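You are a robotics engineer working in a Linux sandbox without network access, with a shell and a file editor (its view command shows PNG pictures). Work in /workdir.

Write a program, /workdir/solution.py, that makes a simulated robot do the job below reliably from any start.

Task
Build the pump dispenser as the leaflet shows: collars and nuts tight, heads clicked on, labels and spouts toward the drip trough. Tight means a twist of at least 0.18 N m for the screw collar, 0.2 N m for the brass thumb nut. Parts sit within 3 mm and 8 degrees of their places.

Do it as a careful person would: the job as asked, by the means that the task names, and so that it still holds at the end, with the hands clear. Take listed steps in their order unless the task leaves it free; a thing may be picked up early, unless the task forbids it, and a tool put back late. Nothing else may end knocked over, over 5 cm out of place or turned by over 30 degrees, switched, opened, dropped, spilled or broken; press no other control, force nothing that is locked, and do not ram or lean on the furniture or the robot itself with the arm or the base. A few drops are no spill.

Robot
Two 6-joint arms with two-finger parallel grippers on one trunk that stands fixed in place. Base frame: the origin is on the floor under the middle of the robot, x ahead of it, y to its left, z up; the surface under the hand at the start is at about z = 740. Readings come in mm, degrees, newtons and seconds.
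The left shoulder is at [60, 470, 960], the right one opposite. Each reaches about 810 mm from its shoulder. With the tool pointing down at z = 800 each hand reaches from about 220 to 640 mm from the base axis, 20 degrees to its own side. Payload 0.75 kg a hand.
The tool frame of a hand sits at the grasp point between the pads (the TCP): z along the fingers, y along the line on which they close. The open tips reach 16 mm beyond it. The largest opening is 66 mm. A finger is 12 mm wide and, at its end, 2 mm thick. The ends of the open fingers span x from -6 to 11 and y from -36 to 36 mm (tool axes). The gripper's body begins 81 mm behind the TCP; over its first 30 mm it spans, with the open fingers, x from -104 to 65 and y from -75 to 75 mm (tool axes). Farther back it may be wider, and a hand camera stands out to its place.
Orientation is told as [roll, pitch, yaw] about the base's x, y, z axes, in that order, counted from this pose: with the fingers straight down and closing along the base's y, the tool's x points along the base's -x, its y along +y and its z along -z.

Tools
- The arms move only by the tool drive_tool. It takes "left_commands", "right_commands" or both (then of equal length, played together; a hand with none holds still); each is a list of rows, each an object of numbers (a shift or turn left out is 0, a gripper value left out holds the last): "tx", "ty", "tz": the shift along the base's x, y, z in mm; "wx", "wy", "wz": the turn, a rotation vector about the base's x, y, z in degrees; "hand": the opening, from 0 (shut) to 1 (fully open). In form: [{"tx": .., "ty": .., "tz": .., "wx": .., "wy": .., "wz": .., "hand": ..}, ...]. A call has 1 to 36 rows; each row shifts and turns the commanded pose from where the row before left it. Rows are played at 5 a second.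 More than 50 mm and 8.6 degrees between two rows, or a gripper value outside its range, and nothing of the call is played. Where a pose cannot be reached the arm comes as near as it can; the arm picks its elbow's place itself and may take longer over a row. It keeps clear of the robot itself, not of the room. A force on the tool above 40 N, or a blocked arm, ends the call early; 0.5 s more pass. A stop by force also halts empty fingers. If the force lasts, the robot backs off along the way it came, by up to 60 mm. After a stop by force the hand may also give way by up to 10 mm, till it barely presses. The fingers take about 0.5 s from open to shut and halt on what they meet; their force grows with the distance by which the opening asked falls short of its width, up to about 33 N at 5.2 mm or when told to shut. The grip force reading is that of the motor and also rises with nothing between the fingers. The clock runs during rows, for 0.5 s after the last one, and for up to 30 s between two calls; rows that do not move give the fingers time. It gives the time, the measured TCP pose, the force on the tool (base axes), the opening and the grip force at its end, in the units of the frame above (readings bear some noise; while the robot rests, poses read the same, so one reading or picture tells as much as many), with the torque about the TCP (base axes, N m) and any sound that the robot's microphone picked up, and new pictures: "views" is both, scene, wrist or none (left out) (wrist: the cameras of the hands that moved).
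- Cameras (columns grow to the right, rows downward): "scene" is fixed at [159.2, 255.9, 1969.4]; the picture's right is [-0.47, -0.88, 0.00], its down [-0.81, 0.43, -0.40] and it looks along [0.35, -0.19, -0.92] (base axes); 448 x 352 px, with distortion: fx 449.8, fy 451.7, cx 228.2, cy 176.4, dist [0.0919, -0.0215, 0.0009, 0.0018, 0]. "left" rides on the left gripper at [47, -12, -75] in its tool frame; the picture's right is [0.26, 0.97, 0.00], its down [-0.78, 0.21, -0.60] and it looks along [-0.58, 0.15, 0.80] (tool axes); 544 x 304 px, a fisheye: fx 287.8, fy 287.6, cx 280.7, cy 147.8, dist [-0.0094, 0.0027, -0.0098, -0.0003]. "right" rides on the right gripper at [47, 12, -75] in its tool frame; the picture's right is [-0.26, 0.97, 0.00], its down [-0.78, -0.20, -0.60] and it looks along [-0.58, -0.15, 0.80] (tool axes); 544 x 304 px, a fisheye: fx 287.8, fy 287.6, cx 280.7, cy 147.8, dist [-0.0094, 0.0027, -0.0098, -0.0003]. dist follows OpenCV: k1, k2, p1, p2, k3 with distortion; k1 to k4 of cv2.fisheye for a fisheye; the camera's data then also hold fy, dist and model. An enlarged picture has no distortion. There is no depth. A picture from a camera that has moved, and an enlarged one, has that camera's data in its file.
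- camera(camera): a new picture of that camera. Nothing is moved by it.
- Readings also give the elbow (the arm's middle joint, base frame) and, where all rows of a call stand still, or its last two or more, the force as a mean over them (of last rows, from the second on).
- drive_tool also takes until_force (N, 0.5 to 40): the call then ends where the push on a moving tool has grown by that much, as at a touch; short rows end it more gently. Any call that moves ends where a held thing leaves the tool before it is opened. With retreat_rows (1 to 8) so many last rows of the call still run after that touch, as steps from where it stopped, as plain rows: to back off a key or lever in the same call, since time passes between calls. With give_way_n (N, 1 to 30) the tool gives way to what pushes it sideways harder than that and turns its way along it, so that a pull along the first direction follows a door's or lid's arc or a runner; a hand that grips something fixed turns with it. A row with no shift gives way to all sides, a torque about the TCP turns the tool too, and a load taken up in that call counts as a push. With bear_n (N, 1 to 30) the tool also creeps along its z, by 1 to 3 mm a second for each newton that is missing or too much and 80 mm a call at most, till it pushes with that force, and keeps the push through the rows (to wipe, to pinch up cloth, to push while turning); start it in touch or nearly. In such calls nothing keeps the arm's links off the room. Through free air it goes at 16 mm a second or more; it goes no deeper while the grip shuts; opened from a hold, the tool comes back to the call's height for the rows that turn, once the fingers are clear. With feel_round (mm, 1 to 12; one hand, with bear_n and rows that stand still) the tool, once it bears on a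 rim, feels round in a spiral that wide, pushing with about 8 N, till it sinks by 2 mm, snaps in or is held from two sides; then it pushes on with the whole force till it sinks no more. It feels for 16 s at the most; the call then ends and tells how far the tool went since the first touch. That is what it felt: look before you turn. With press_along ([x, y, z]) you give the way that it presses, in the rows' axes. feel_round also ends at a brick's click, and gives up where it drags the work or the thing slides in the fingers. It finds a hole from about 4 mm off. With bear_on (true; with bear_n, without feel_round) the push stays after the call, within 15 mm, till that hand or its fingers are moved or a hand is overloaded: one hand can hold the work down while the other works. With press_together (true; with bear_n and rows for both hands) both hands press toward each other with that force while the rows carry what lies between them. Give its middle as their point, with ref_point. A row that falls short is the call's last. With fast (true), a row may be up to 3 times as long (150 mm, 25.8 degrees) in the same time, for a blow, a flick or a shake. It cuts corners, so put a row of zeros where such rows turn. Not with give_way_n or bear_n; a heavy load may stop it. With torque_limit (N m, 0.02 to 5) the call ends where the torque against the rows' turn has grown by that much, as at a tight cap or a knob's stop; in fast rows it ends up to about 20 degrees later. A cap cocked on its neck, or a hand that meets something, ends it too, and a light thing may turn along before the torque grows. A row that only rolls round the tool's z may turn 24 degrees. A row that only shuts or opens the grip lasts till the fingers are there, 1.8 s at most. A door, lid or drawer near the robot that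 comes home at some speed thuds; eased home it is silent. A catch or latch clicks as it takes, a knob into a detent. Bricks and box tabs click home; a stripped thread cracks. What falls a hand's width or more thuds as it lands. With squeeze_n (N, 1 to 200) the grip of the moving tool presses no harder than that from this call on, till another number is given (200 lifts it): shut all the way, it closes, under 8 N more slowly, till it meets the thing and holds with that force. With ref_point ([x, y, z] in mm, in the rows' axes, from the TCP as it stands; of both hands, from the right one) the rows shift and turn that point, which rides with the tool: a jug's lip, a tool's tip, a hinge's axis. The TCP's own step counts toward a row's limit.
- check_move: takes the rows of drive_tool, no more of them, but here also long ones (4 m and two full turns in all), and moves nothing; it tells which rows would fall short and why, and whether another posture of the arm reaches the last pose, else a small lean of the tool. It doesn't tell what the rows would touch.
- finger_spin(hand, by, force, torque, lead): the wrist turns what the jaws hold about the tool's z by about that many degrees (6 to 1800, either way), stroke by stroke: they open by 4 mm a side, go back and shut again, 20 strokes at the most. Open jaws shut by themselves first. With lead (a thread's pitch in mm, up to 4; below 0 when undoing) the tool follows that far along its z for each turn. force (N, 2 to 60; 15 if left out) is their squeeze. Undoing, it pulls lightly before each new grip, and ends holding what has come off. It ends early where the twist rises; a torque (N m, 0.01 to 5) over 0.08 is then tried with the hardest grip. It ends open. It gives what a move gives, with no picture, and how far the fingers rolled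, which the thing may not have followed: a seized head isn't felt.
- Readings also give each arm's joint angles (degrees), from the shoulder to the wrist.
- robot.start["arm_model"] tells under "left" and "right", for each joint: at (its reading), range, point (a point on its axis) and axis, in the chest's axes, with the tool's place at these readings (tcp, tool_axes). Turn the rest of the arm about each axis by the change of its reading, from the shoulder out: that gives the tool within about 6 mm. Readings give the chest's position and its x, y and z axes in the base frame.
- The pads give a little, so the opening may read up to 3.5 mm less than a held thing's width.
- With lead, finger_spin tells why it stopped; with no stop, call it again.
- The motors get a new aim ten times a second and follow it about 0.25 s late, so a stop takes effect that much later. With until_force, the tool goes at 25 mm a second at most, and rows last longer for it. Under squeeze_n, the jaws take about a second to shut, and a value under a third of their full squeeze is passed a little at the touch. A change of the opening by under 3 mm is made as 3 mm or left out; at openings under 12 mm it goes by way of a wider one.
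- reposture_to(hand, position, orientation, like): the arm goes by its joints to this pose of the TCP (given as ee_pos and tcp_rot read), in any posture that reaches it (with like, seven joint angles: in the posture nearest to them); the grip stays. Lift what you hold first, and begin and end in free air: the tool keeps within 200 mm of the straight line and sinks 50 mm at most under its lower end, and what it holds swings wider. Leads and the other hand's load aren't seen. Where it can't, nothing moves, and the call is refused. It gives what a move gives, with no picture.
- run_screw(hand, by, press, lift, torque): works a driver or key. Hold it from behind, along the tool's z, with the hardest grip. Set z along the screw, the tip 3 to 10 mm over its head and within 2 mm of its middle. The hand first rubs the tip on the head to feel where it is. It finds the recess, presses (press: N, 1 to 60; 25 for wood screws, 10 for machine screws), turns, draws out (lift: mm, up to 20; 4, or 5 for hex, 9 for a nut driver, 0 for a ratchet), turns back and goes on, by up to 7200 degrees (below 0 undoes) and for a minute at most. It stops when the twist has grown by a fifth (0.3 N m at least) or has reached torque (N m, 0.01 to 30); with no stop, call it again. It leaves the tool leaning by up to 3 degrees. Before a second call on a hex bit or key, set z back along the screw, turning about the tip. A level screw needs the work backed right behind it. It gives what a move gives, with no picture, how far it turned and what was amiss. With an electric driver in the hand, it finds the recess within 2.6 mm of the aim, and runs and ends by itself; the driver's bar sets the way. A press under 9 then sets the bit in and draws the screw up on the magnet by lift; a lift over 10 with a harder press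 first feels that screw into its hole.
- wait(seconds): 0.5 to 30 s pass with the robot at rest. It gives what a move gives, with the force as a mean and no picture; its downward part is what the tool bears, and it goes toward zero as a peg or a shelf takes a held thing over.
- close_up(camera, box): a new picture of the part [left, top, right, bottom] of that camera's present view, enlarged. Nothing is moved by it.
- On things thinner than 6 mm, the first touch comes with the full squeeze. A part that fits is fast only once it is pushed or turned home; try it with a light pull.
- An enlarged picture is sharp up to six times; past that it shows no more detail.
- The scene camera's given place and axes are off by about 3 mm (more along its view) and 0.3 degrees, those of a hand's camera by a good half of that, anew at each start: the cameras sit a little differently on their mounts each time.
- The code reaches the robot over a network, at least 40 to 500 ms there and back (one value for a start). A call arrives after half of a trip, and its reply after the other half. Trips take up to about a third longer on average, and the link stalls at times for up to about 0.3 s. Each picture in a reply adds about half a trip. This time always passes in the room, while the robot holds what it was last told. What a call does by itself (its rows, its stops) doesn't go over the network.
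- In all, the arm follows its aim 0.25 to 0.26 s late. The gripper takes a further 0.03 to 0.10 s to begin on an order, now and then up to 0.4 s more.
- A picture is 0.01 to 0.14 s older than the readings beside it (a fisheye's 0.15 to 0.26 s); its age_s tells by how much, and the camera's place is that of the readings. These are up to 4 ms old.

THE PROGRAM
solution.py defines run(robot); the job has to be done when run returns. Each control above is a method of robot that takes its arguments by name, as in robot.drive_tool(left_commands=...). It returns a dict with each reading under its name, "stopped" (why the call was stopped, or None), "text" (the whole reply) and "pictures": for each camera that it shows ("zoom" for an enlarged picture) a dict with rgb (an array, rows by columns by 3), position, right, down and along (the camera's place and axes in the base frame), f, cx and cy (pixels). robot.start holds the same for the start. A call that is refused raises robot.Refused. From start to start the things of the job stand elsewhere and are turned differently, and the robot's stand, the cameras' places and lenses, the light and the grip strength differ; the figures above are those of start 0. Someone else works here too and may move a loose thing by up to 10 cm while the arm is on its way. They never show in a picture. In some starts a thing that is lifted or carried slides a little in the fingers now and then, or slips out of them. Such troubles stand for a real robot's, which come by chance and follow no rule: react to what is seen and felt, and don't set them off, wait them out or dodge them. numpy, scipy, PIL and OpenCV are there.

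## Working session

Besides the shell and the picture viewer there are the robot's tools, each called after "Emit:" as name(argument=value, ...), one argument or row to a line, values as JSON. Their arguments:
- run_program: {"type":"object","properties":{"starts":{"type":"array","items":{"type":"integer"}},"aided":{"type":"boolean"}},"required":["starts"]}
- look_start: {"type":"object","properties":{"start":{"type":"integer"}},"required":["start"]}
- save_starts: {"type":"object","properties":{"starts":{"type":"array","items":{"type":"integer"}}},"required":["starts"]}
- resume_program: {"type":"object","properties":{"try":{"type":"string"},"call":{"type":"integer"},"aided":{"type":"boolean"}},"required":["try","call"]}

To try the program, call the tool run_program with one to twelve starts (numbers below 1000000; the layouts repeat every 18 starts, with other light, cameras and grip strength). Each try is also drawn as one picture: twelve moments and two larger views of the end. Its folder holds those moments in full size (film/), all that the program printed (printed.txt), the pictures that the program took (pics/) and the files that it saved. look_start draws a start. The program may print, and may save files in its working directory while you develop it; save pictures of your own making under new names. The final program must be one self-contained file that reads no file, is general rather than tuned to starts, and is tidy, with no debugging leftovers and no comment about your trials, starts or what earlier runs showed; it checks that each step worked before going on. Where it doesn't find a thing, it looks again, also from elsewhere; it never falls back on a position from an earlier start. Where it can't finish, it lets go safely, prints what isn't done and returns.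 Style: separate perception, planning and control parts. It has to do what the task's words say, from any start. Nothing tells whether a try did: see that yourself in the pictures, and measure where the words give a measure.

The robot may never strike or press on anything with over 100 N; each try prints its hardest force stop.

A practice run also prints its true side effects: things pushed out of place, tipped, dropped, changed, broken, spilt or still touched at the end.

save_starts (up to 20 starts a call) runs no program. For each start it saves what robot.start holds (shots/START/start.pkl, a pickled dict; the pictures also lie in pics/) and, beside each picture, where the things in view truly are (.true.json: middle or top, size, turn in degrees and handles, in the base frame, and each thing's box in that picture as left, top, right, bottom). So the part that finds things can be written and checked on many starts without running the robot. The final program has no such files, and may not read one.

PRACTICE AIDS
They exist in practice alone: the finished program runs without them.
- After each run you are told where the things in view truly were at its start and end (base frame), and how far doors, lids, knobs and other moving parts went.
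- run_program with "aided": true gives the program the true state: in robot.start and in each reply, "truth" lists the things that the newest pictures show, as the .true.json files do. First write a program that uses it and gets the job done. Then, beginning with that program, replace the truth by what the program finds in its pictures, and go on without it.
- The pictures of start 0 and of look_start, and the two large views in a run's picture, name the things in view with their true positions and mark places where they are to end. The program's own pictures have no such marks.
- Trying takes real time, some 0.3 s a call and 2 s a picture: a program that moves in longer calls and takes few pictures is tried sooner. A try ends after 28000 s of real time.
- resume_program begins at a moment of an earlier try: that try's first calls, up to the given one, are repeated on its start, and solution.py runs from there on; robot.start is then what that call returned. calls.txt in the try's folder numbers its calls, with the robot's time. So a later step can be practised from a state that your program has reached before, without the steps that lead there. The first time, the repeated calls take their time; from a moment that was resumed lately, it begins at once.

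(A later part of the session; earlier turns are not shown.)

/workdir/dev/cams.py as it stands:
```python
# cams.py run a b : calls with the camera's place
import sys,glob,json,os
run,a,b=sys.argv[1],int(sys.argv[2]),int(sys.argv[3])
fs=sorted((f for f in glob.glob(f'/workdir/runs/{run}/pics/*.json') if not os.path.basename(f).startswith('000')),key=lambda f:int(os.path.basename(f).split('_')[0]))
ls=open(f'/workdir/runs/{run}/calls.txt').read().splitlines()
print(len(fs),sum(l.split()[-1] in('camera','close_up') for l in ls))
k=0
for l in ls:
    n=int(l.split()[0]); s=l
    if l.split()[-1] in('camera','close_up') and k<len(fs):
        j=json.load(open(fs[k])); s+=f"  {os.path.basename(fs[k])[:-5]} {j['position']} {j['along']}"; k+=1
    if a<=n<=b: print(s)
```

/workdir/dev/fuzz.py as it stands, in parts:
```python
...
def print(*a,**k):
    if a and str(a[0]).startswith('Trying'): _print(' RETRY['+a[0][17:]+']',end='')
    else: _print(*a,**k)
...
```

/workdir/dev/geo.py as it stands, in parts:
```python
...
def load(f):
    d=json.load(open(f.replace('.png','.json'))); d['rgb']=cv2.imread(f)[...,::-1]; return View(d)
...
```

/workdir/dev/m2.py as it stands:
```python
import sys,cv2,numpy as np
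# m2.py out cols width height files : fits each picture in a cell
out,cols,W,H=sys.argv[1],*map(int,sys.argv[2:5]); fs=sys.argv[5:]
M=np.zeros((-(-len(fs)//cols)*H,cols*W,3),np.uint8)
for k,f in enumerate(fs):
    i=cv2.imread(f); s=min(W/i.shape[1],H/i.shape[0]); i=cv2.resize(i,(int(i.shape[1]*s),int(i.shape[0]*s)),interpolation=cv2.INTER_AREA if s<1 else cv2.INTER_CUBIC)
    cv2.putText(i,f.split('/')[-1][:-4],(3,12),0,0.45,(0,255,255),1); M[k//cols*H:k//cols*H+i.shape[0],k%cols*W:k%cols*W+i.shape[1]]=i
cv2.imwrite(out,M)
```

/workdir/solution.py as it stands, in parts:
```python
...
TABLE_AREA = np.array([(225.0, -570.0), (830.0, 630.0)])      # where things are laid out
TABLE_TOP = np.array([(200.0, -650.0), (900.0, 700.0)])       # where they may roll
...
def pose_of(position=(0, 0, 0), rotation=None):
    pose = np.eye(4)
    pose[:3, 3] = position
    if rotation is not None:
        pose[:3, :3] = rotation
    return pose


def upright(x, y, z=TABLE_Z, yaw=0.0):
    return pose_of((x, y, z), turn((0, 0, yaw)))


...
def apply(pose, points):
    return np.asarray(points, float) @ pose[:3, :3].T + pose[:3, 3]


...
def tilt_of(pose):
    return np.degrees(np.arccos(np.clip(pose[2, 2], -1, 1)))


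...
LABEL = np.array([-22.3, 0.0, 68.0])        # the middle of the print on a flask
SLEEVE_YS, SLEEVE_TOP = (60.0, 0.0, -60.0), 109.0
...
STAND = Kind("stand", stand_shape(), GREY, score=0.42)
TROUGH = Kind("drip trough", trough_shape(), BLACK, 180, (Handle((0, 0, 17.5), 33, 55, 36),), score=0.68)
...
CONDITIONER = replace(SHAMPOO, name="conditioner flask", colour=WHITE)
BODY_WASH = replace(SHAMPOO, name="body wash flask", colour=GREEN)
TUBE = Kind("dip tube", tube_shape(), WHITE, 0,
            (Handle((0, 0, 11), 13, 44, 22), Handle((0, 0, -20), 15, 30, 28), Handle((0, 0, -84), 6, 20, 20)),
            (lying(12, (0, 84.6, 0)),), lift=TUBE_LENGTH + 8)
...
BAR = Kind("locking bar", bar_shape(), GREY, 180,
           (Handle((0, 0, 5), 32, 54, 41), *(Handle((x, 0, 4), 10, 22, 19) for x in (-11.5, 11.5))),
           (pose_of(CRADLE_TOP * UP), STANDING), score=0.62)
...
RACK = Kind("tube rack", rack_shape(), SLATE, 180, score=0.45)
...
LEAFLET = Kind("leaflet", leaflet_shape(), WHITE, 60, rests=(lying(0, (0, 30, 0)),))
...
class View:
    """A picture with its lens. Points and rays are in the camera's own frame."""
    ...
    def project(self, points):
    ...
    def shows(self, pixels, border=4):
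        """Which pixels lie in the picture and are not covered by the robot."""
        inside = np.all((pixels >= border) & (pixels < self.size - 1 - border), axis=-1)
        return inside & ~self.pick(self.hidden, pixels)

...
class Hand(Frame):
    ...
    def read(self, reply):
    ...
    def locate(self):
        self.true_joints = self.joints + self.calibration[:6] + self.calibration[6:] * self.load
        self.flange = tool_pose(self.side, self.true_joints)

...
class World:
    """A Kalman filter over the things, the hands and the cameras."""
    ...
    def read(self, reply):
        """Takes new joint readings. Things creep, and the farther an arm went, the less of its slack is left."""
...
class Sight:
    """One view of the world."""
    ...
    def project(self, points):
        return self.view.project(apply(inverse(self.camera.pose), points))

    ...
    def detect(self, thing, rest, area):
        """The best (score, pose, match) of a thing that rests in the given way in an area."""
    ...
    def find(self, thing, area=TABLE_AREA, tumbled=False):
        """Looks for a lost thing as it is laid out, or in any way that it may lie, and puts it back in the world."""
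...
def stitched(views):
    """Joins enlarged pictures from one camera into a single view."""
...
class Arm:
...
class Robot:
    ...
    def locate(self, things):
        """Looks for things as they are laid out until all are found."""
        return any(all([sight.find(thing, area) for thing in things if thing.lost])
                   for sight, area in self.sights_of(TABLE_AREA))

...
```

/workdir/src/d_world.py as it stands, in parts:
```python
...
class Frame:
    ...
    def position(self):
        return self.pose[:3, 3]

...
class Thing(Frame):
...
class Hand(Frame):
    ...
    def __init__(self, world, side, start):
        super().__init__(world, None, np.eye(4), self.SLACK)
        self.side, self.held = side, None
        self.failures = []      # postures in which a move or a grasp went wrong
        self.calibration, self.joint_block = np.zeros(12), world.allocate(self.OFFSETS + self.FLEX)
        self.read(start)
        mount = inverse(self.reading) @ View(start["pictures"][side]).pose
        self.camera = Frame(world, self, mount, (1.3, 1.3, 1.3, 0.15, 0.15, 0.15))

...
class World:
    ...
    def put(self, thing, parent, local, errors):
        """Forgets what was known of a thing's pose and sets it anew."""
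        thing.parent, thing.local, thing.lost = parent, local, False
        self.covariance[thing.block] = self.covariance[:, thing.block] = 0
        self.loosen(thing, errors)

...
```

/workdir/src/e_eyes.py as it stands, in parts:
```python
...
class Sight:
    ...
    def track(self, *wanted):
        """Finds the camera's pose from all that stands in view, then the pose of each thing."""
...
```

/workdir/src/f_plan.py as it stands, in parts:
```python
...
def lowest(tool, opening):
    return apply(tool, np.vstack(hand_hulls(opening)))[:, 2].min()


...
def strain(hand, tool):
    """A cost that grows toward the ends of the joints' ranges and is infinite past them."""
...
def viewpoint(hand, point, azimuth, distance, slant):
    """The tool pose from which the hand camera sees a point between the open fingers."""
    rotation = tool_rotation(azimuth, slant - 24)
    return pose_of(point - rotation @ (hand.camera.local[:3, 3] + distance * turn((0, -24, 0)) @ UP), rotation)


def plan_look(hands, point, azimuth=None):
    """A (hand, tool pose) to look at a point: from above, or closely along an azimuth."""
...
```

View /workdir/view/a.png

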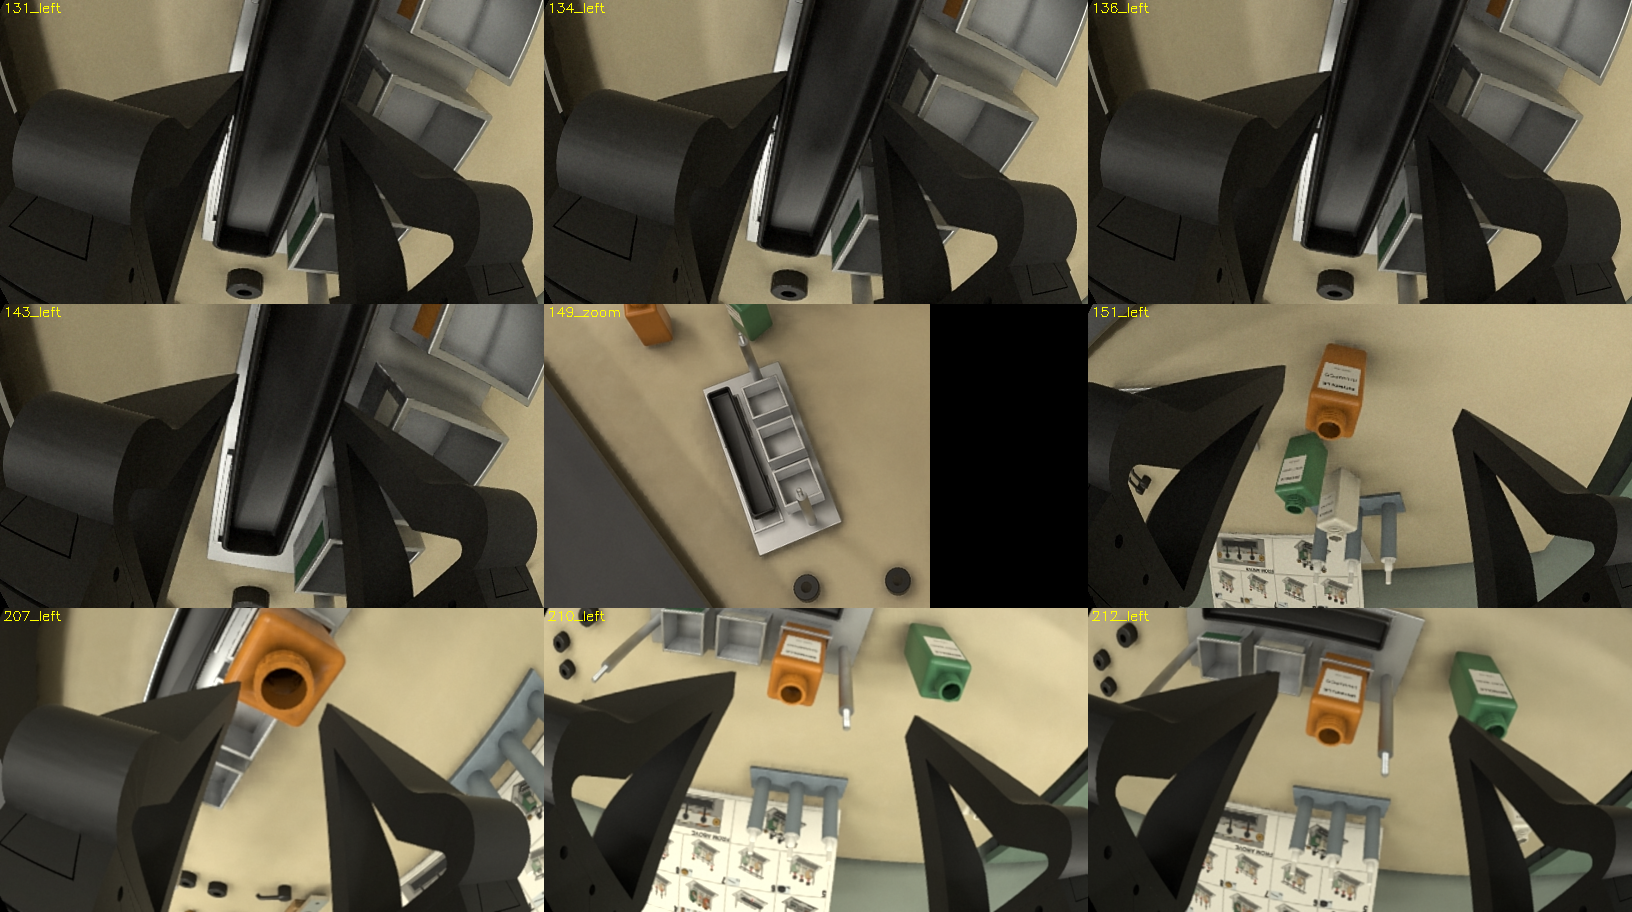

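```bash
cd /workdir && grep -n "failures" src/*.py; grep -n "^def strain" -A26 src/f_plan.py; grep -n "strain(" src/*.py; grep -n "def recall" -A24 src/e_eyes.py; grep -n "def confirms" -A8 src/*.py
```

```text
src/d_world.py:76:        self.failures = []      # postures in which a move or a grasp went wrong
src/f_plan.py:189:    bad_luck = sum(np.abs(joints - posture).max() < 10 for posture in hand.failures)
src/f_plan.py:343:    for posture in hand.failures:
src/g_arm.py:94:                self.hand.failures.append(self.hand.true_joints)
src/h_robot.py:76:            hand.failures.append(hand.true_joints)
src/h_robot.py:136:            arm.hand.failures.append(arm.hand.true_joints)
179:def strain(hand, tool):
180-    """A cost that grows toward the ends of the joints' ranges and is infinite past them."""
181-    joints = joints_for(hand.side, tool)
182-    readings = joints - (hand.true_joints - hand.joints)
183-    margins = np.minimum(np.minimum(joints, readings) - JOINT_RANGE[0], JOINT_RANGE[1] - readings)
184-    if margins.min() <= 0 or reach_to(hand.side, tool[:3, 3]) < 170:
185-        return np.inf
186-    as_read = tool_pose(hand.side, readings) if tool[0, 3] < TRUNK_EDGE[0] + 240 else tool
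187-    past_edge = np.maximum(apply(as_read, HAND_BALLS)[:, ::2] - TRUNK_EDGE, 0)
188-    from_trunk = np.min(np.linalg.norm(past_edge, axis=1) - BALL_RADII)
189-    bad_luck = sum(np.abs(joints - posture).max() < 10 for posture in hand.failures)
190-    if from_trunk <= 0 or bad_luck > 4:
191-        return np.inf
192-    return np.exp(-margins / JOINT_MARGIN).sum() + 2 * np.exp(-from_trunk / 10) + min(bad_luck, 1.5)
193-
194-
195-def effort(hand, tool, opening, rise, points, stroke=0.0):
196-    """The cost of working at a tool pose among obstacle points, and of backing off or rising from there."""
197-    cost = strain(hand, tool)
198-    if cost < np.inf:
199-        cost = max(cost, strain(hand, shifted(tool, rise * UP)))
200-    if cost < np.inf:
201-        gap = min(clearance(tool @ pose_of(-back * UP), opening, points, stroke)
202-                  for back in ((0, 35) if tilt_of(tool) < 175 else (0,)))
203-        cost += 4 * np.exp(-gap / 6) if gap > -5 else np.inf
204-    return cost
205-
src/d_world.py:203:    def constrain(self, thing, reference, pose, errors):
src/f_plan.py:179:def strain(hand, tool):
src/f_plan.py:197:    cost = strain(hand, tool)
src/f_plan.py:199:        cost = max(cost, strain(hand, shifted(tool, rise * UP)))
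src/f_plan.py:232:        if strain(hand, tool) < 2 and lowest(tool, FULL_OPENING) > TABLE_Z + 180:
src/f_plan.py:510:        return (strain(hand, shifted(tool, way)) < 2
src/g_arm.py:139:        return [self.hand.readings_for(pose if strain(self.hand, pose) < np.inf else within_reach(self.side, pose))
src/h_robot.py:187:        self.world.constrain(thing, None, settled, 100 * ON_TABLE + rocking(settled))
src/h_robot.py:261:        world.constrain(thing, place.host, spun(place.pose, spin), (0.6, 0.6, 100, 1, 1, 100))
src/i_fasten.py:43:        arm.world.constrain(self.thing, self.hand, shifted(self.thing.pose, stray), (2.5, 2.5, 100, 100, 100, 100))
240:    def recall(self, thing):
241-        """Looks for a lost thing where it has sat, or may have dropped in."""
242-        last = thing.parent, thing.local
243-        for parent, local in [last] + thing.haunts:
244-            if isinstance(parent, Thing) and parent.known:
245-                self.world.put(thing, parent, local, (1, 1, 2, 1.5, 1.5, 15 if thing.kind is HEAD else 2))
246-                self.follow(thing, False)
247-                if self.quality.get(thing, 0) > GOOD_MATCH and self.colour_share(thing) > 0.15:
248-                    return True
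249-        (thing.parent, thing.local), thing.lost = last, True
250-        return False
251-
252-
253-def grade(thing, found):
254-    """The quality of a thing's match. Only its ends show that a long thing has slid, only its spout a head's turn."""
255-    shape, index, telling = thing.kind.shape, found.seen.index, []
256-    if thing.kind in (STAND, TROUGH, BAR):
257-        telling = found.agreement[np.abs(shape.tangents[index, 1]) < 0.7]
258-    elif thing.kind is HEAD and tilt_of(thing.pose) < 45:
259-        telling = found.agreement[shape.points[index, 0] < SPOUT_X]
260-    return min(found.quality, np.mean(telling) + 0.05) if len(telling) > 8 else found.quality
261-
262-
263-def look_alikes(thing):
264-    """The moves in a thing's own frame that hardly change its outline: a head's turns, a lying flask's end for end."""
src/e_eyes.py:37:    def confirms(self, thing):
src/e_eyes.py-38-        return self.rating(thing) > GOOD_MATCH
src/e_eyes.py-39-
src/e_eyes.py-40-    def fit(self, things, slack=np.zeros(6)):
src/e_eyes.py-41-        """Matches things as one rigid group; None if too little of them is in view."""
src/e_eyes.py-42-        bodies, screens = [thing.body for thing in things], self.screens(*things)
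src/e_eyes.py-43-        seen = outline(self.view, self.camera.pose, bodies, screens)
src/e_eyes.py-44-        if len(seen) < max(10, len(bodies[0][0].points) / 16 - 12) or seen.breadth < 2:
src/e_eyes.py-45-            return None
```

```bash
cd /workdir && ls shots | head -3; cat > /tmp/t.py <<'E'
import pickle,glob,numpy as np
exec(open('/workdir/solution.py').read())
st=pickle.load(open(sorted(glob.glob('/workdir/shots/*/start.pkl'))[0],'rb'))
w=World(st); hs=[w.hands['left'],w.hands['right']]
rng=np.random.default_rng(0)
for k in range(8):
    for h in hs:
        h.calibration[:6]=rng.normal(size=6)*h.OFFSETS*(k>0); h.locate()
    out=[]
    for az in (8,98,188,278):
        pose=upright(539,489,yaw=az); p=plan_look(hs,apply(pose,LABEL),az); out.append(p and (p[0].side[0],round(strain(*p),2)))
    for az in (73,-107):
        p=plan_look(hs,np.array([318,120,766.]),az); out.append(p and (p[0].side[0],round(strain(*p),2)))
    print(out)
h=hs[0]; h.calibration[:]=0; h.locate()
for pt,az in ((apply(upright(539,489,yaw=8),LABEL),8),(np.array([318,120,766.]),-107)):
  for d in (245,290):
    print(d,[[ (round(float(strain(h,t)),1),int(lowest(t,66)-740)) for sl in (35,45,55) for t in [viewpoint(h,pt,az+s,d,sl)]] for s in (0,25,-25)])
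E
python /tmp/t.py; python dev/cams.py 072_start185 20 90 | grep -v drive_tool; grep -n "def viewpoint" -A10 src/f_plan.py; cat runs/072_start185/printed.txt | head -5
```

```text
0
1
10
[('l', np.float64(0.12)), ('l', np.float64(0.41)), None, ('l', np.float64(0.34)), ('l', np.float64(0.69)), ('l', np.float64(0.22))]
[('l', np.float64(0.12)), ('l', np.float64(0.42)), None, ('l', np.float64(0.35)), ('l', np.float64(0.71)), ('l', np.float64(0.23))]
[('l', np.float64(0.12)), ('l', np.float64(0.41)), None, ('l', np.float64(0.35)), ('l', np.float64(0.69)), ('l', np.float64(0.23))]
[('l', np.float64(0.13)), ('l', np.float64(0.41)), None, ('l', np.float64(0.35)), ('l', np.float64(0.68)), ('l', np.float64(0.22))]
[('l', np.float64(0.12)), ('l', np.float64(0.39)), None, ('l', np.float64(0.35)), ('l', np.float64(0.67)), ('l', np.float64(0.24))]
[('l', np.float64(0.12)), ('l', np.float64(0.41)), None, ('l', np.float64(0.34)), ('l', np.float64(0.7)), ('l', np.float64(0.23))]
[('l', np.float64(0.12)), ('l', np.float64(0.4)), None, ('l', np.float64(0.36)), ('l', np.float64(0.68)), ('l', np.float64(0.24))]
[('l', np.float64(0.13)), ('l', np.float64(0.4)), None, ('l', np.float64(0.35)), ('l', np.float64(0.66)), ('l', np.float64(0.23))]
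245 [[(0.1, 186), (0.2, 170), (0.6, 150)], [(0.2, 186), (0.2, 170), (0.4, 150)], [(0.1, 186), (0.2, 170), (0.5, 150)]]
290 [[(0.1, 223), (0.2, 202), (0.4, 176)], [(0.2, 223), (0.2, 202), (0.4, 176)], [(0.1, 223), (0.2, 202), (0.4, 176)]]
245 [[(0.2, 144), (0.3, 128), (0.5, 108)], [(0.2, 144), (0.3, 128), (0.6, 108)], [(0.3, 144), (0.4, 128), (0.5, 108)]]
290 [[(0.2, 181), (0.3, 160), (0.5, 134)], [(0.2, 181), (0.3, 160), (0.5, 134)], [(0.3, 181), (0.4, 160), (0.5, 134)]]
75 75
21 34.9 s camera  024_left [555.5, 509.3, 1084.6] [0.6122, 0.1597, -0.7744]
24 42.4 s camera  028_right [412.2, -166.3, 1027.4] [0.5469, 0.2656, -0.794]
27 51.8 s camera  032_left [197.3, 387.9, 1027.7] [0.5931, -0.1973, -0.7805]
29 56.4 s camera  035_left [525.0, 223.4, 1053.4] [0.7133, -0.2453, -0.6566]
32 64.5 s camera  039_right [486.3, -223.8, 1006.6] [0.7734, 0.3048, -0.556]
35 72.6 s camera  043_left [234.6, 227.1, 1026.9] [0.4625, -0.4217, -0.7799]
38 80.5 s camera  047_right [242.7, -193.5, 1030.0] [0.4269, 0.413, -0.8045]
40 84.6 s camera  049_right [423.3, -314.2, 1048.2] [0.5759, 0.1035, -0.8109]
43 91.8 s camera  053_left [365.5, 137.9, 1030.3] [0.5063, -0.3738, -0.7771]
46 98.7 s camera  057_left [432.4, 262.2, 961.9] [0.6043, -0.0733, -0.7935]
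48 101.3 s camera  059_left [431.3, 262.6, 941.8] [0.6053, -0.0716, -0.7928]
50 103.9 s camera  062_left [430.9, 262.6, 926.9] [0.6063, -0.0707, -0.792]
54 112.1 s camera  067_left [359.6, 461.5, 943.1] [0.6149, -0.0558, -0.7866]
58 118.9 s camera  072_left [359.5, 459.9, 949.6] [0.6182, -0.0493, -0.7845]
61 125.1 s camera  076_left [294.6, 273.3, 959.8] [0.5521, -0.2604, -0.792]
63 128.0 s camera  078_left [294.7, 273.2, 940.5] [0.5531, -0.2629, -0.7905]
65 130.6 s camera  081_left [294.3, 273.5, 926.5] [0.5533, -0.2619, -0.7908]
70 142.5 s reposture_to
73 146.6 s close_up  091_zoom [247.5, 785.3, 1373.4] [0.2872, -0.763, -0.5791]
75 151.8 s close_up  093_zoom [247.5, 785.3, 1373.4] [0.2872, -0.763, -0.5791]
76 152.2 s close_up  094_zoom [247.5, 785.3, 1373.4] [0.2872, -0.763, -0.5791]
77 152.7 s close_up  095_zoom [247.5, 785.3, 1373.4] [0.2872, -0.763, -0.5791]
78 153.1 s close_up  096_zoom [247.5, 785.3, 1373.4] [0.2872, -0.763, -0.5791]
79 153.5 s close_up  097_zoom [247.5, 785.3, 1373.4] [0.2872, -0.763, -0.5791]
80 154.0 s close_up  098_zoom [247.5, 785.3, 1373.4] [0.2872, -0.763, -0.5791]
81 154.4 s close_up  100_zoom [247.5, 785.3, 1373.4] [0.2872, -0.763, -0.5791]
82 154.9 s close_up  101_zoom [247.5, 785.3, 1373.4] [0.2872, -0.763, -0.5791]
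83 155.3 s close_up  102_zoom [247.5, 785.3, 1373.4] [0.2872, -0.763, -0.5791]
84 155.7 s close_up  103_zoom [247.5, 785.3, 1373.4] [0.2872, -0.763, -0.5791]
85 156.2 s close_up  104_zoom [247.5, 785.3, 1373.4] [0.2872, -0.763, -0.5791]
86 156.6 s close_up  105_zoom [247.5, 785.3, 1373.4] [0.2872, -0.763, -0.5791]
87 157.1 s close_up  106_zoom [247.5, 785.3, 1373.4] [0.2872, -0.763, -0.5791]
88 157.5 s close_up  107_zoom [247.5, 785.3, 1373.4] [0.2872, -0.763, -0.5791]
89 158.0 s close_up  108_zoom [247.5, 785.3, 1373.4] [0.2872, -0.763, -0.5791]
219:def viewpoint(hand, point, azimuth, distance, slant):
220-    """The tool pose from which the hand camera sees a point between the open fingers."""
221-    rotation = tool_rotation(azimuth, slant - 24)
222-    return pose_of(point - rotation @ (hand.camera.local[:3, 3] + distance * turn((0, -24, 0)) @ UP), rotation)
223-
224-
225-def plan_look(hands, point, azimuth=None):
226-    """A (hand, tool pose) to look at a point: from above, or closely along an azimuth."""
227-    from_above = itertools.product((320, 380, 440), (0,), (25, 35, 45, 55, 65))
228-    from_aside = itertools.product((245, 290), (0, 25, -25, 50, -50), (35, 45, 55))
229-    for (distance, slew, slant), hand in itertools.product(from_above if azimuth is None else from_aside, hands):
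Trying again, as the conditioner flask slipped out of the fingers.
Trying again, as the label of the conditioner flask cannot be made out.
Trying again, as the label of the conditioner flask cannot be made out.
Trying again, as the label of the conditioner flask cannot be made out.
Trying again, as the label of the conditioner flask cannot be made out.
```

```bash
cd /workdir && python dev/cams.py 072_start185 66 104 | grep -v "close_up" ; sed -n 152,240p src/e_eyes.py; grep -n "refuted" src/*.py; rm -f view/a.png; python dev/m2.py view/a.png 5 300 240 $(ls runs/072_start185/pics/{09,10,11}*_zoom.png)
```

```text
75 75
66 132.0 s drive_tool
67 134.0 s drive_tool
68 138.6 s drive_tool
69 141.5 s drive_tool
70 142.5 s reposture_to
71 144.9 s drive_tool
72 146.3 s drive_tool
74 151.4 s drive_tool
90 167.1 s drive_tool
91 169.7 s drive_tool
92 170.1 s camera  112_left [394.5, 130.7, 872.8] [0.1142, -0.6168, -0.7788]
93 172.5 s drive_tool
94 172.8 s camera  114_left [391.9, 129.2, 851.5] [0.1166, -0.6176, -0.7778]
95 174.8 s drive_tool
96 175.1 s camera  116_left [392.9, 129.2, 841.9] [0.1158, -0.6142, -0.7806]
97 176.5 s drive_tool
98 178.5 s drive_tool
99 183.4 s drive_tool
100 183.7 s camera  121_left [517.4, 393.0, 858.6] [0.134, -0.6094, -0.7815]
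101 186.3 s drive_tool
102 187.8 s drive_tool
103 189.9 s drive_tool
104 190.2 s camera  126_left [517.2, 391.0, 861.5] [0.136, -0.5978, -0.79]
    def unexplained(self, kind, near):
        """The patches of a kind's colour that belong to no known thing and are not far too large."""
        known = self.cover([apply(thing.pose, hull) for thing in self.world.all() for hull in thing.kind.shape.hulls])
        mask = cv2.inRange(self.colours, *kind.colour)
        mask[self.view.hidden | (cv2.dilate(known, np.ones((7, 7))) > 0)] = 0
        radius = self.pixel_size(kind, near)
        _, patches, sizes, _ = cv2.connectedComponentsWithStats(mask)
        mask[sizes[patches, cv2.CC_STAT_AREA] > 12 * radius ** 2] = 0
        mask = cv2.morphologyEx(mask, cv2.MORPH_CLOSE, np.ones((1 + 2 * int(radius / 10),) * 2))
        return np.pad(mask[1:-1, 1:-1], 1) > 0

    def colour_share(self, thing):
        """How much of a thing, of all that nothing stands in front of, shows in its own colour."""
        points = apply(thing.pose, thing.kind.shape.skin * (0.8, 0.8, 0.95))
        pixels = self.project(points[in_sight(self.camera.position, points, self.screens(thing))])
        coloured = self.view.pick(cv2.inRange(self.colours, *thing.kind.colour), pixels) > 0
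        return np.sum(coloured & self.view.shows(pixels)) / (len(pixels) + 1)

    def right_way_up(self, kind, pose):
        """Whether the shading on top of a collar or nut bears out the end on which a pose has it."""
        if not kind.flat or abs(pose[2, 2]) < 0.7:
            return True
        rim = kind.shape.skin[np.linalg.norm(kind.shape.skin[:, :2], axis=1) > kind.flat[1]]
        top = pose_of((*pose[:2, 3], apply(pose, rim)[:, 2].max()))
        rings = [hoops(0 * UP, UP, radius, 1)[0] @ turn(9 * radius * UP) for radius in np.linspace(*kind.flat, 12)]
        dim, bright = np.percentile(self.view.sample(self.project(apply(top, rings)))[..., 0], (12, 88))
        return (bright - dim < 0.16 * (bright + 5)) == (pose[2, 2] > 0)

    def detect(self, thing, rest, area):
        """The best (score, pose, match) of a thing that rests in the given way in an area."""
        kind, shape = thing.kind, thing.kind.shape
        load = [other for other in self.world.things if other is thing or (other.root is thing and not other.lost)]
        mask = np.any([self.unexplained(part, (*np.mean(area, 0), TABLE_Z)) for part in {one.kind for one in load}], 0)
        core = apply(rest, shape.core)
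        rest, core = shifted(rest, core.mean(0) * (-1, -1, 0)), core - core.mean(0) * (1, 1, 0)
        spots = self.world.on_floor(table_grid(8 if shape.radius > 70 else 4, area), thing)
        blurred = cv2.blur(mask.astype(np.float32), (15, 15))
        pixels = self.project(spots + core.mean(0))
        spots = spots[self.view.shows(pixels) & (self.view.pick(blurred, pixels) > 0.1)]
        period = kind.span if tilt_of(rest) < 45 or (tilt_of(rest) > 135 and not kind.span) else 360
        yaws = np.arange(-period / 2, period / 2 + 0.1, 6 if shape.radius > 70 else 10) + yaw_of(thing.pose)
        filled = np.array([self.view.pick(mask, self.project(spots[:, None] + core @ turn(yaw * UP).T)).mean(1)
                           for yaw in yaws])
        best = 0, None, None
        for attempt in range(8):
            if not filled.size or filled.max() < 0.2 or best[0] > (0.85 if attempt < 2 else kind.score):
                break
            spot = spots[filled.max(0).argmax()]
            near = np.linalg.norm(spots - spot, axis=1) < 30
            variants = [np.r_[spots[near][row.argmax()] - spot, yaw * UP]
                        for yaw, row in zip(wrap(yaws), filled[:, near]) if row.max() > 0.85 * filled.max()]
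            pose = shifted(rest, spot)
            corners = spot + core.mean(0) + corners_of([-np.ones(3), np.ones(3)]) * (shape.radius + 15)
            found = match(self.view.crop(self.project(corners), 10), self.camera.pose,
                          [(part.kind.shape, pose @ inverse(thing.pose) @ part.pose) for part in load], spot,
                          np.diag([400, 400, 0.01, 0.01, 0.01, 1e6]), max(10, shape.radius / 8) * np.eye(6)[:2],
                          variants, self.screens())
            pose = found.motion @ pose
            pixels = self.project(apply(pose, shape.core))
            coloured, shown = self.view.pick(mask, pixels).mean(), self.view.shows(pixels).mean()
            score = found.quality * min(1, 5 * coloured, 1.5 * shown)
            best = max(best, (score, pose, found), key=lambda item: item[0])
            filled[:, near] = 0
        return best

    def likelihood(self, thing, pose):
        """Favours a pose that accounts for much of a thing's colour, is upright and hasn't been refuted twice."""
        silhouette = self.cover([apply(pose, hull) for hull in thing.kind.shape.hulls])
        coloured = np.count_nonzero(silhouette & cv2.inRange(self.colours, *thing.kind.colour))
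        alike = [old for old in thing.refuted[1:]
                 if np.linalg.norm((old - pose)[:3, 3]) < 40 and abs(tilt_of(old) - tilt_of(pose)) < 45]
        return 0.5 * np.log(coloured + 20) - tilt_of(pose) / 3000 - 0.1 * len(alike)

    def find(self, thing, area=TABLE_AREA, tumbled=False):
        """Looks for a lost thing as it is laid out, or in any way that it may lie, and puts it back in the world."""
        kind = thing.kind
        finds = [self.detect(thing, rest, area) for rest in (kind.rests if tumbled else kind.rests[:1])]
        finds = [(score, pose, found) for score, pose, found in finds
                 if score > kind.score and (not tumbled or self.right_way_up(kind, pose))]
        if finds:
            self.quality[thing], pose, found = max(finds, key=lambda item: item[0] + self.likelihood(thing, item[1]))
            leaning = np.array([0, 0, 6, 4, 4, 0]) * (tumbled and thing.handle is not None and kind.span == 180)
            self.world.put(thing, None, pose, 30 * ON_TABLE + rocking(pose) + leaning)
            found.pivot, found.pull = apply(found.motion, found.pivot), np.zeros(6)
            self.believe(thing, found)
            thing.fitted, thing.haunts = False, []
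        return bool(finds)

    def recall(self, thing):
src/d_world.py:42:        self.refuted = []       # the poses in which a hand has looked for it in vain since it was last held
src/e_eyes.py:218:        """Favours a pose that accounts for much of a thing's colour, is upright and hasn't been refuted twice."""
src/e_eyes.py:221:        alike = [old for old in thing.refuted[1:]
src/h_robot.py:77:            thing.refuted.append(thing.pose)
src/h_robot.py:106:                if len(thing.refuted) > 2:
src/h_robot.py:146:        arm.hand.held, thing.fitted, thing.haunts, thing.refuted = thing, False, [(thing.parent, thing.local)], []ls: cannot access 'runs/072_start185/pics/11*_zoom.png': No such file or directory
```

View /workdir/view/a.png

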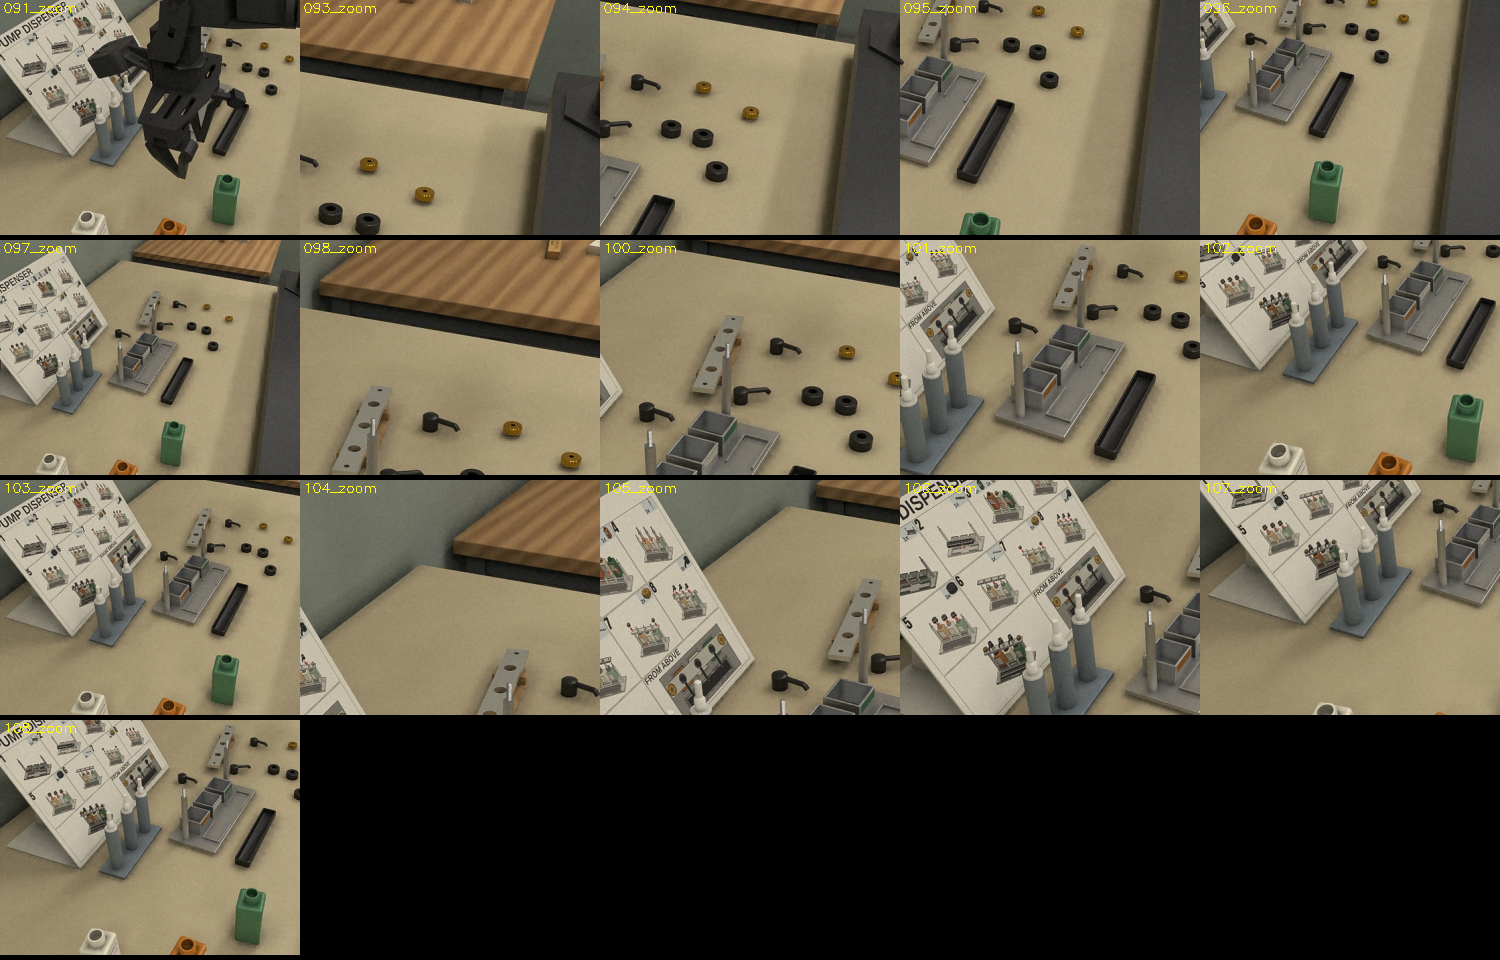

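```bash
cd /workdir; cat > /tmp/t.py <<'E'
import pickle,glob,json,numpy as np
from PIL import Image
exec(open('/workdir/solution.py').read())
R='/workdir/runs/072_start185/pics/'
def pic(n):
    j=json.load(open(R+n+'.json')); j['rgb']=np.array(Image.open(R+n+'.png').convert('RGB')); return j
st=pickle.load(open('/workdir/shots/5/start.pkl','rb')); st['pictures']={c:pic('000_'+c) for c in('scene','left','right')}
w=World(st)
for h in w.hands.values():
    h.joints=Arm.REST+(-75,0,0,0,0,0); h.locate()
v=stitched([View(pic(f[-12:-4])) for f in sorted(glob.glob(R+'*_zoom.png')) if 93<=int(f[-12:-9])<=108])
lf=Thing(w,LEAFLET); print(Sight(w,View(pic(sorted(glob.glob(R+'*_scene.png'))[1].split('/')[-1][:-4])),w.scene).find(lf,TABLE_AREA+[(300,0),(150,0)]),lf.position)
s=Sight(w,v,w.scene)
for k in (STAND,RACK,BAR,BODY_WASH,TROUGH):
    t=Thing(w,k); print(k.name,s.find(t),t.position.round())
    if k is RACK:
        for y in SLEEVE_YS: w.put(Thing(w,TUBE),t,pose_of((0,y,SLEEVE_TOP)),(1.5,1.5,.3,.5,.5,.1))
c=Thing(w,CONDITIONER)
for r in c.kind.rests:
    sc,p,f=s.detect(c,r,TABLE_TOP)
    if p is not None: print(round(sc,2),round(f.quality,2),p[:3,3].round(),round(tilt_of(p)),'shown',v.shows(s.project(apply(p,c.kind.shape.skin))).mean())
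E
python /tmp/t.py; grep -n "def loose" -A5 src/d_world.py; sed -n 33,64p src/d_world.py; grep -h " find " runs/0{55,57,58,60,61,63}_*/log.txt | awk '$1>25{print $4,$5}' | sort | tr '\n' ';'; cat dev/foot.py | tail -45
```

```text
True [731.54522376  73.08050925 739.88276614]
stand True [522.  37. 740.]
tube rack True [649. 212. 740.]
locking bar True [ 610. -262.  758.]
body wash flask True [351. 330. 740.]
drip trough True [406.  85. 740.]
0.34 0.47 [544. 485. 740.] 0 shown 0.45271629778672035
0.38 0.46 [614. 502. 762.] 90 shown 0.5492957746478874
0.39 0.39 [767. 297. 769.] 90 shown 1.0
50:    def loose(self):
51-        return self.handle is not None and self.parent is None
52-
53-    @property
54-    def body(self):
55-        return self.kind.shape, self.pose
--
184:    def loosen(self, thing, errors, about=None):
185-        """Allows for a thing having moved, by errors along and about the base's axes or a pose's."""
186-        about = pose_of(thing.position) if about is None else about
187-        spread = lever(inverse(thing.pose) @ about, np.zeros(3)) * errors
188-        self.covariance[thing.block, thing.block] += spread @ spread.T
189-
        self.local = self.local @ twist_about(np.zeros(3), change[self.block])


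class Thing(Frame):
    def __init__(self, world, kind):
        super().__init__(world, None, np.eye(4), np.ones(6))
        self.kind, self.lost, self.fitted = kind, True, False
        self.handle = kind.handles[0] if kind.handles else None
        self.haunts = []        # (parent, local pose) pairs that it may have dropped into
        self.refuted = []       # the poses in which a hand has looked for it in vain since it was last held
        world.things.append(self)

    @property
    def known(self):
        return not self.lost and (not isinstance(self.parent, Thing) or self.parent.known)

    @property
    def loose(self):
        return self.handle is not None and self.parent is None

    @property
    def body(self):
        return self.kind.shape, self.pose

    @property
    def skin(self):
        return apply(self.pose, self.kind.shape.skin)

    @property
    def grip_point(self):
        return apply(self.pose, self.handle.point)

bar 0.86;bar 0.92;body 0.74;body 0.85;colla 0.74;colla 0.75;colla 0.75;colla 0.90;colla 0.90;colla 0.90;colla 0.90;colla 0.91;colla 0.92;colla 0.92;colla 0.93;colla 0.93;colla 0.93;colla 0.94;colla 0.94;colla 0.94;colla False;colla False;colla False;colla False;colla False;colla False;colla False;colla False;colla False;colla False;colla False;colla False;colla False;colla False;colla False;colla False;colla False;colla False;colla False;colla False;colla False;colla False;colla False;colla False;colla False;colla False;colla False;colla False;colla False;condi 0.71;condi 0.83;head 0.75;head 0.85;head 0.86;head 0.87;head 0.90;head 0.92;head 0.93;head 0.94;head 0.94;head 0.95;head 0.95;head 0.95;head 0.95;head 0.95;head 0.96;head 0.96;head False;nut 0.61;nut 0.67;nut 0.68;nut 0.69;nut 0.72;nut 0.75;nut 0.82;nut 0.83;rack 0.67;shamp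 0.81;shamp 0.83;shamp 0.83;shamp 0.86;troug 0.91;    return f"T {c[0]['foot_top_z'][0]:.0f} y{c[0]['yaw']:.0f} t{c[0]['tilt']:.0f}" if c else ''
def _truth(place):
    T = {}
    for t in _L['truth'] or []: T.setdefault(t['name'], []).append(t)
    st = T.get('dispenser stand')
    if st:
        P = inverse(upright(*st[0]['centre'][:2], yaw=st[0]['yaw'] + 90))
        for n in T:
            if place.kind.name in n: log('  truth', [(apply(P, t['centre'])[:2].round(1).tolist(), t['foot_top_z'], round(wrap(t['yaw'] - st[0]['yaw']))) for t in T[n] if np.linalg.norm(apply(P, t['centre'])[:2]) < 125])
def migrate(world, run):
    for t in world.things: t.refuted = getattr(t, "refuted", []); t.haunts = getattr(t, "haunts", [])
    if int(run[:3]) > 26: return
    st = [t for t in world.things if t.kind is STAND][0]; st.local = st.local @ pose_of((3, 0, 0))
    for t in world.things:
        if t.parent is st: t.local = pose_of((-3, 0, 0)) @ t.local
        if t.handle and not hasattr(t.handle, 'release'): t.handle = t.kind.handles[0]
def run(robot):
    robot = _Proxy(robot); name = None
    if CFG.get('resume'):
        class U(pickle.Unpickler):
            def persistent_load(s, k): return robot if k == 'robot' else _G[k]
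        job, first, name, args = U(open(CFG['resume'], 'rb')).load(); _L['n'] = CFG['call']; _L['last'] = robot.start
        migrate(job.world, CFG['resume'].split('/')[3])
        for t in job.world.things:
            if t.handle: t.handle = min(t.kind.handles, key=lambda h: np.abs(np.subtract(h.point, t.handle.point)).sum())
        for p, q in zip(job.places, leaflet_places(job.stand)): p.offset, p.rims, p.proud, p.sides, p.leeway = q.offset, q.rims, q.proud, q.sides, q.leeway
        for p in job.places: p.misses = getattr(p, 'misses', {})
        log('resumed; drift', [np.abs(np.delete(robot.start[h + '_joint angles'], 2) - job.world.hands[h].joints).max().round(2) for h in SIDES]); job.world.read(robot.start)
    else: job, first = Job(robot), 0
    _L['job'] = job
    try:
        for i, step in enumerate(job.steps()):
            if i < first or i in CFG.get('skip', ()): continue
            _L['step'] = i; log('STEP', i, 'ck'); checkpoint(None)
            if i > CFG.get('until', 99): break
            if name and i == first:
                try: getattr(job, name)(*args); step = None
                except Setback:
                    if CFG.get('strict'): raise
            if step: job.attempt(step) if hasattr(job, 'attempt') and not CFG.get('strict') else step()
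            if 2 <= i < 2 + len(job.places): p = job.places[i - 2]; log('DONE', short(p), _off(p, p.thing)); _truth(p)
    except Exception as e:
        log(traceback.format_exc()[-700:] if not isinstance(e, Setback) else 'GAVE UP'); print('FAILED', repr(e))
    if hasattr(job, 'wind_up') and 'until' not in CFG: job.wind_up()
    log('END', *[f'{h.side} {h.calibration}' for h in job.world.hands.values()])
```

```bash
cd /workdir && cat >> /tmp/t.py <<'E'
def show(tag,s):
  for r in c.kind.rests:
    sc,p,f=s.detect(c,r,TABLE_TOP)
    if p is not None: print(tag,round(sc,2),round(f.quality,2),p[:3,3].round(),round(tilt_of(p)),'shown',v.shows(s.project(apply(p,c.kind.shape.skin))).mean().round(2))
s=Sight(w,v,w.scene).track(); print('leaflet lost',lf.lost,lf.position)
for y in (3,7,15): c.local=upright(530,480,yaw=y); show(y,s)
lf.lost=True; show('noleaf',Sight(w,v,w.scene))
E
python /tmp/t.py | tail -14; sed -n 20,38p src/e_eyes.py; sed -n 62,128p src/e_eyes.py; grep -n "def on_floor" -A14 src/d_world.py; grep -n "def leaflet_shape" -A14 src/b_parts.py
```

```text
0.39 0.39 [767. 297. 769.] 90 shown 1.0
leaflet lost False [731.9778205   73.66754476 739.88214741]
3 0.34 0.47 [544. 486. 740.] 0 shown 0.45
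3 0.34 0.53 [625. 511. 762.] 90 shown 0.47
3 0.37 0.37 [732. 294. 769.] 90 shown 1.0
7 0.33 0.47 [544. 486. 740.] 0 shown 0.45
7 0.43 0.53 [614. 502. 762.] 90 shown 0.56
7 0.39 0.39 [767. 294. 769.] 90 shown 1.0
15 0.35 0.48 [544. 486. 740.] 0 shown 0.45
15 0.38 0.38 [597. 416. 762.] 90 shown 0.59
15 0.37 0.37 [719. 294. 769.] 90 shown 1.0
noleaf 0.41 0.41 [738.   6. 740.] 0 shown 1.0
noleaf 0.46 0.46 [788. -98. 762.] 90 shown 1.0
noleaf 0.61 0.61 [769.  -6. 769.] 90 shown 1.0
                hulls += arm_hulls(hand.side, hand.true_joints, hand.opening)
        blank = view.rgb.max(axis=2) == 0 if camera is world.scene else False
        view.hidden = cv2.dilate(self.cover(hulls) | blank, np.ones((9, 9))) > 0

    def project(self, points):
        return self.view.project(apply(inverse(self.camera.pose), points))

    def cover(self, hulls):
        return self.view.cover([apply(inverse(self.camera.pose), hull) for hull in hulls])

    def screens(self, *but):
        return [thing.body for thing in self.world.all() if thing not in but]

    def rating(self, thing):
        """How well a thing, with all that it bears, has matched."""
        return np.median([quality for other, quality in self.quality.items() if thing in (other, other.root)] or 0)

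    def confirms(self, thing):
        return self.rating(thing) > GOOD_MATCH
        standing = [thing for thing in self.world.all() if not isinstance(thing.root, Hand)]
        standing.sort(key=lambda thing: np.linalg.norm(thing.position - self.camera.position))
        steady = [thing for thing in standing if self.steady(thing)]
        if steady and np.trace(self.world.doubt(steady[0], self.camera, steady[0].position)) > 6:
            found = self.fit(steady)
            if found and found.quality > 0.4 and len(found.seen) > 100:
                self.believe(steady[np.bincount(found.seen.owner).argmax()], found, roughness=4)
        for thing in sorted(self.world.all(), key=lambda thing: -len(thing.kind.shape.points)):
            if thing in wanted or (thing in steady and self.is_landmark(thing)):
                self.follow(thing, thing in wanted)
        if any(map(self.confirms, self.quality)):
            for thing in self.in_plain_view:
                thing.lost = self.rating(thing) < (0.42 if thing.kind is STAND else 0.25)
        return self

    def calibrate(self):
        """Finds how a hand camera sits on its mount from its own fingers."""
        hand = self.camera.parent
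        bare = copy.copy(self.view)
        bare.hidden = np.zeros_like(bare.hidden)
        found = refine(bare, self.camera.pose, [(finger_shape(hand.opening), hand.pose)], hand.position,
                       self.world.doubt(hand, self.camera, hand.position), reaches=(10, 6, 4, 3, 2))
        if found.quality > GOOD_MATCH:
            self.believe(hand, found)

    def steady(self, thing):
        return np.trace(self.world.doubt(thing, self.world.scene, thing.position)[:2, :2]) < 40

    def pixel_size(self, kind, position):
        return kind.shape.radius * self.view.focal[0] / np.linalg.norm(position - self.camera.position)

    def is_landmark(self, thing):
        return self.pixel_size(thing.kind, thing.position) > 14 and thing.kind is not CRADLE

    def follow(self, thing, insist):
        found = self.fit([thing])
        if not found:
            return
        if grade(thing, found) < (0.55 if thing.kind is STAND else 0.65 * insist) and not thing.fitted:
            found = self.refit(thing, found)
        if insist and grade(thing, found) < GOOD_MATCH and look_alikes(thing):
            found = self.refit(thing, found, self.best_look_alike(thing, found.motion @ thing.pose))
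        self.quality[thing] = grade(thing, found)
        if self.quality[thing] > GOOD_MATCH:
            self.believe(thing, found, roughness=4 if thing.kind is LEAFLET else 1)
        if thing.parent is None and len(found.seen) > (250 if thing.kind is STAND else 50):
            self.in_plain_view.append(thing)

    def refit(self, thing, found, swap=np.eye(4)):
        """Searches more widely for a thing, with its model moved by a swap; keeps to that if it is clearly better."""
        slack = 5 * ON_TABLE if thing.parent is None else np.array([2, 2, 2, 4, 4, 4])
        local, thing.local = thing.local, thing.local @ swap
        wider = self.fit([thing], slack)
        if wider and grade(thing, wider) > max(GOOD_MATCH, grade(thing, found) + 0.12):
            self.world.loosen(thing, slack, pose_of(wider.pivot))
            return wider
        thing.local = local
        return found

    def best_look_alike(self, thing, pose):
        screens = self.screens(thing)

        def matched_points(swap):
            return refine(self.view, self.camera.pose, [(thing.kind.shape, pose @ swap)], pose[:3, 3], np.eye(6),
                          screens, reaches=(3,)).agreement.sum()

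        return max(look_alikes(thing), key=matched_points)
138:    def on_floor(self, spots, thing):
139-        """Spots on the table, raised onto the stand's plate or the rack's where a part would lie on these."""
140-        spots = spots.copy()
141-        for holder in self.all(STAND, RACK) if thing.handle else ():
142-            low, high = holder.kind.shape.boxes[0]
143-            local = apply(inverse(holder.pose), spots)[:, :2]
144-            spots[np.all((local > low[:2]) & (local < high[:2]), axis=1), 2] += high[2]
145-        return spots
146-
147-    def read(self, reply):
148-        """Takes new joint readings. Things creep, and the farther an arm went, the less of its slack is left."""
149-        for thing in self.things:
150-            self.covariance[thing.block, thing.block] += np.diag(np.square(CREEP))
151-        for hand in self.hands.values():
152-            before = hand.joints
115:def leaflet_shape():
116-    """A sheet that stands on its long edge."""
117-    shape = Shape()
118-    shape.loop([(0, 210, 0), (0, -210, 0), (0, -210, 299), (0, 210, 299)])
119-    shape.fill(0.5, 0, 0, 299, 0.5, 210)
120-    return shape
121-
122-
123-# Colours against the table's: bounds on log green, log red / green and log blue / green.
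124-GREY = ((-0.55, -0.11, 0.08), (0.15, 0.0, 0.26))
125-SLATE = ((-1.1, -0.22, 0.1), (-0.2, -0.085, 0.4))
126-BLACK = ((-9.0, -0.16, 0.0), (-0.55, 0.06, 0.5))
127-WHITE = ((-0.12, -0.1, 0.045), (9.0, 0.03, 0.3))
128-ORANGE = ((-1.2, 0.26, -9.0), (0.2, 9.0, -0.1))
129-GREEN = ((-1.2, -9.0, -0.5), (0.2, -0.22, 0.2))
```

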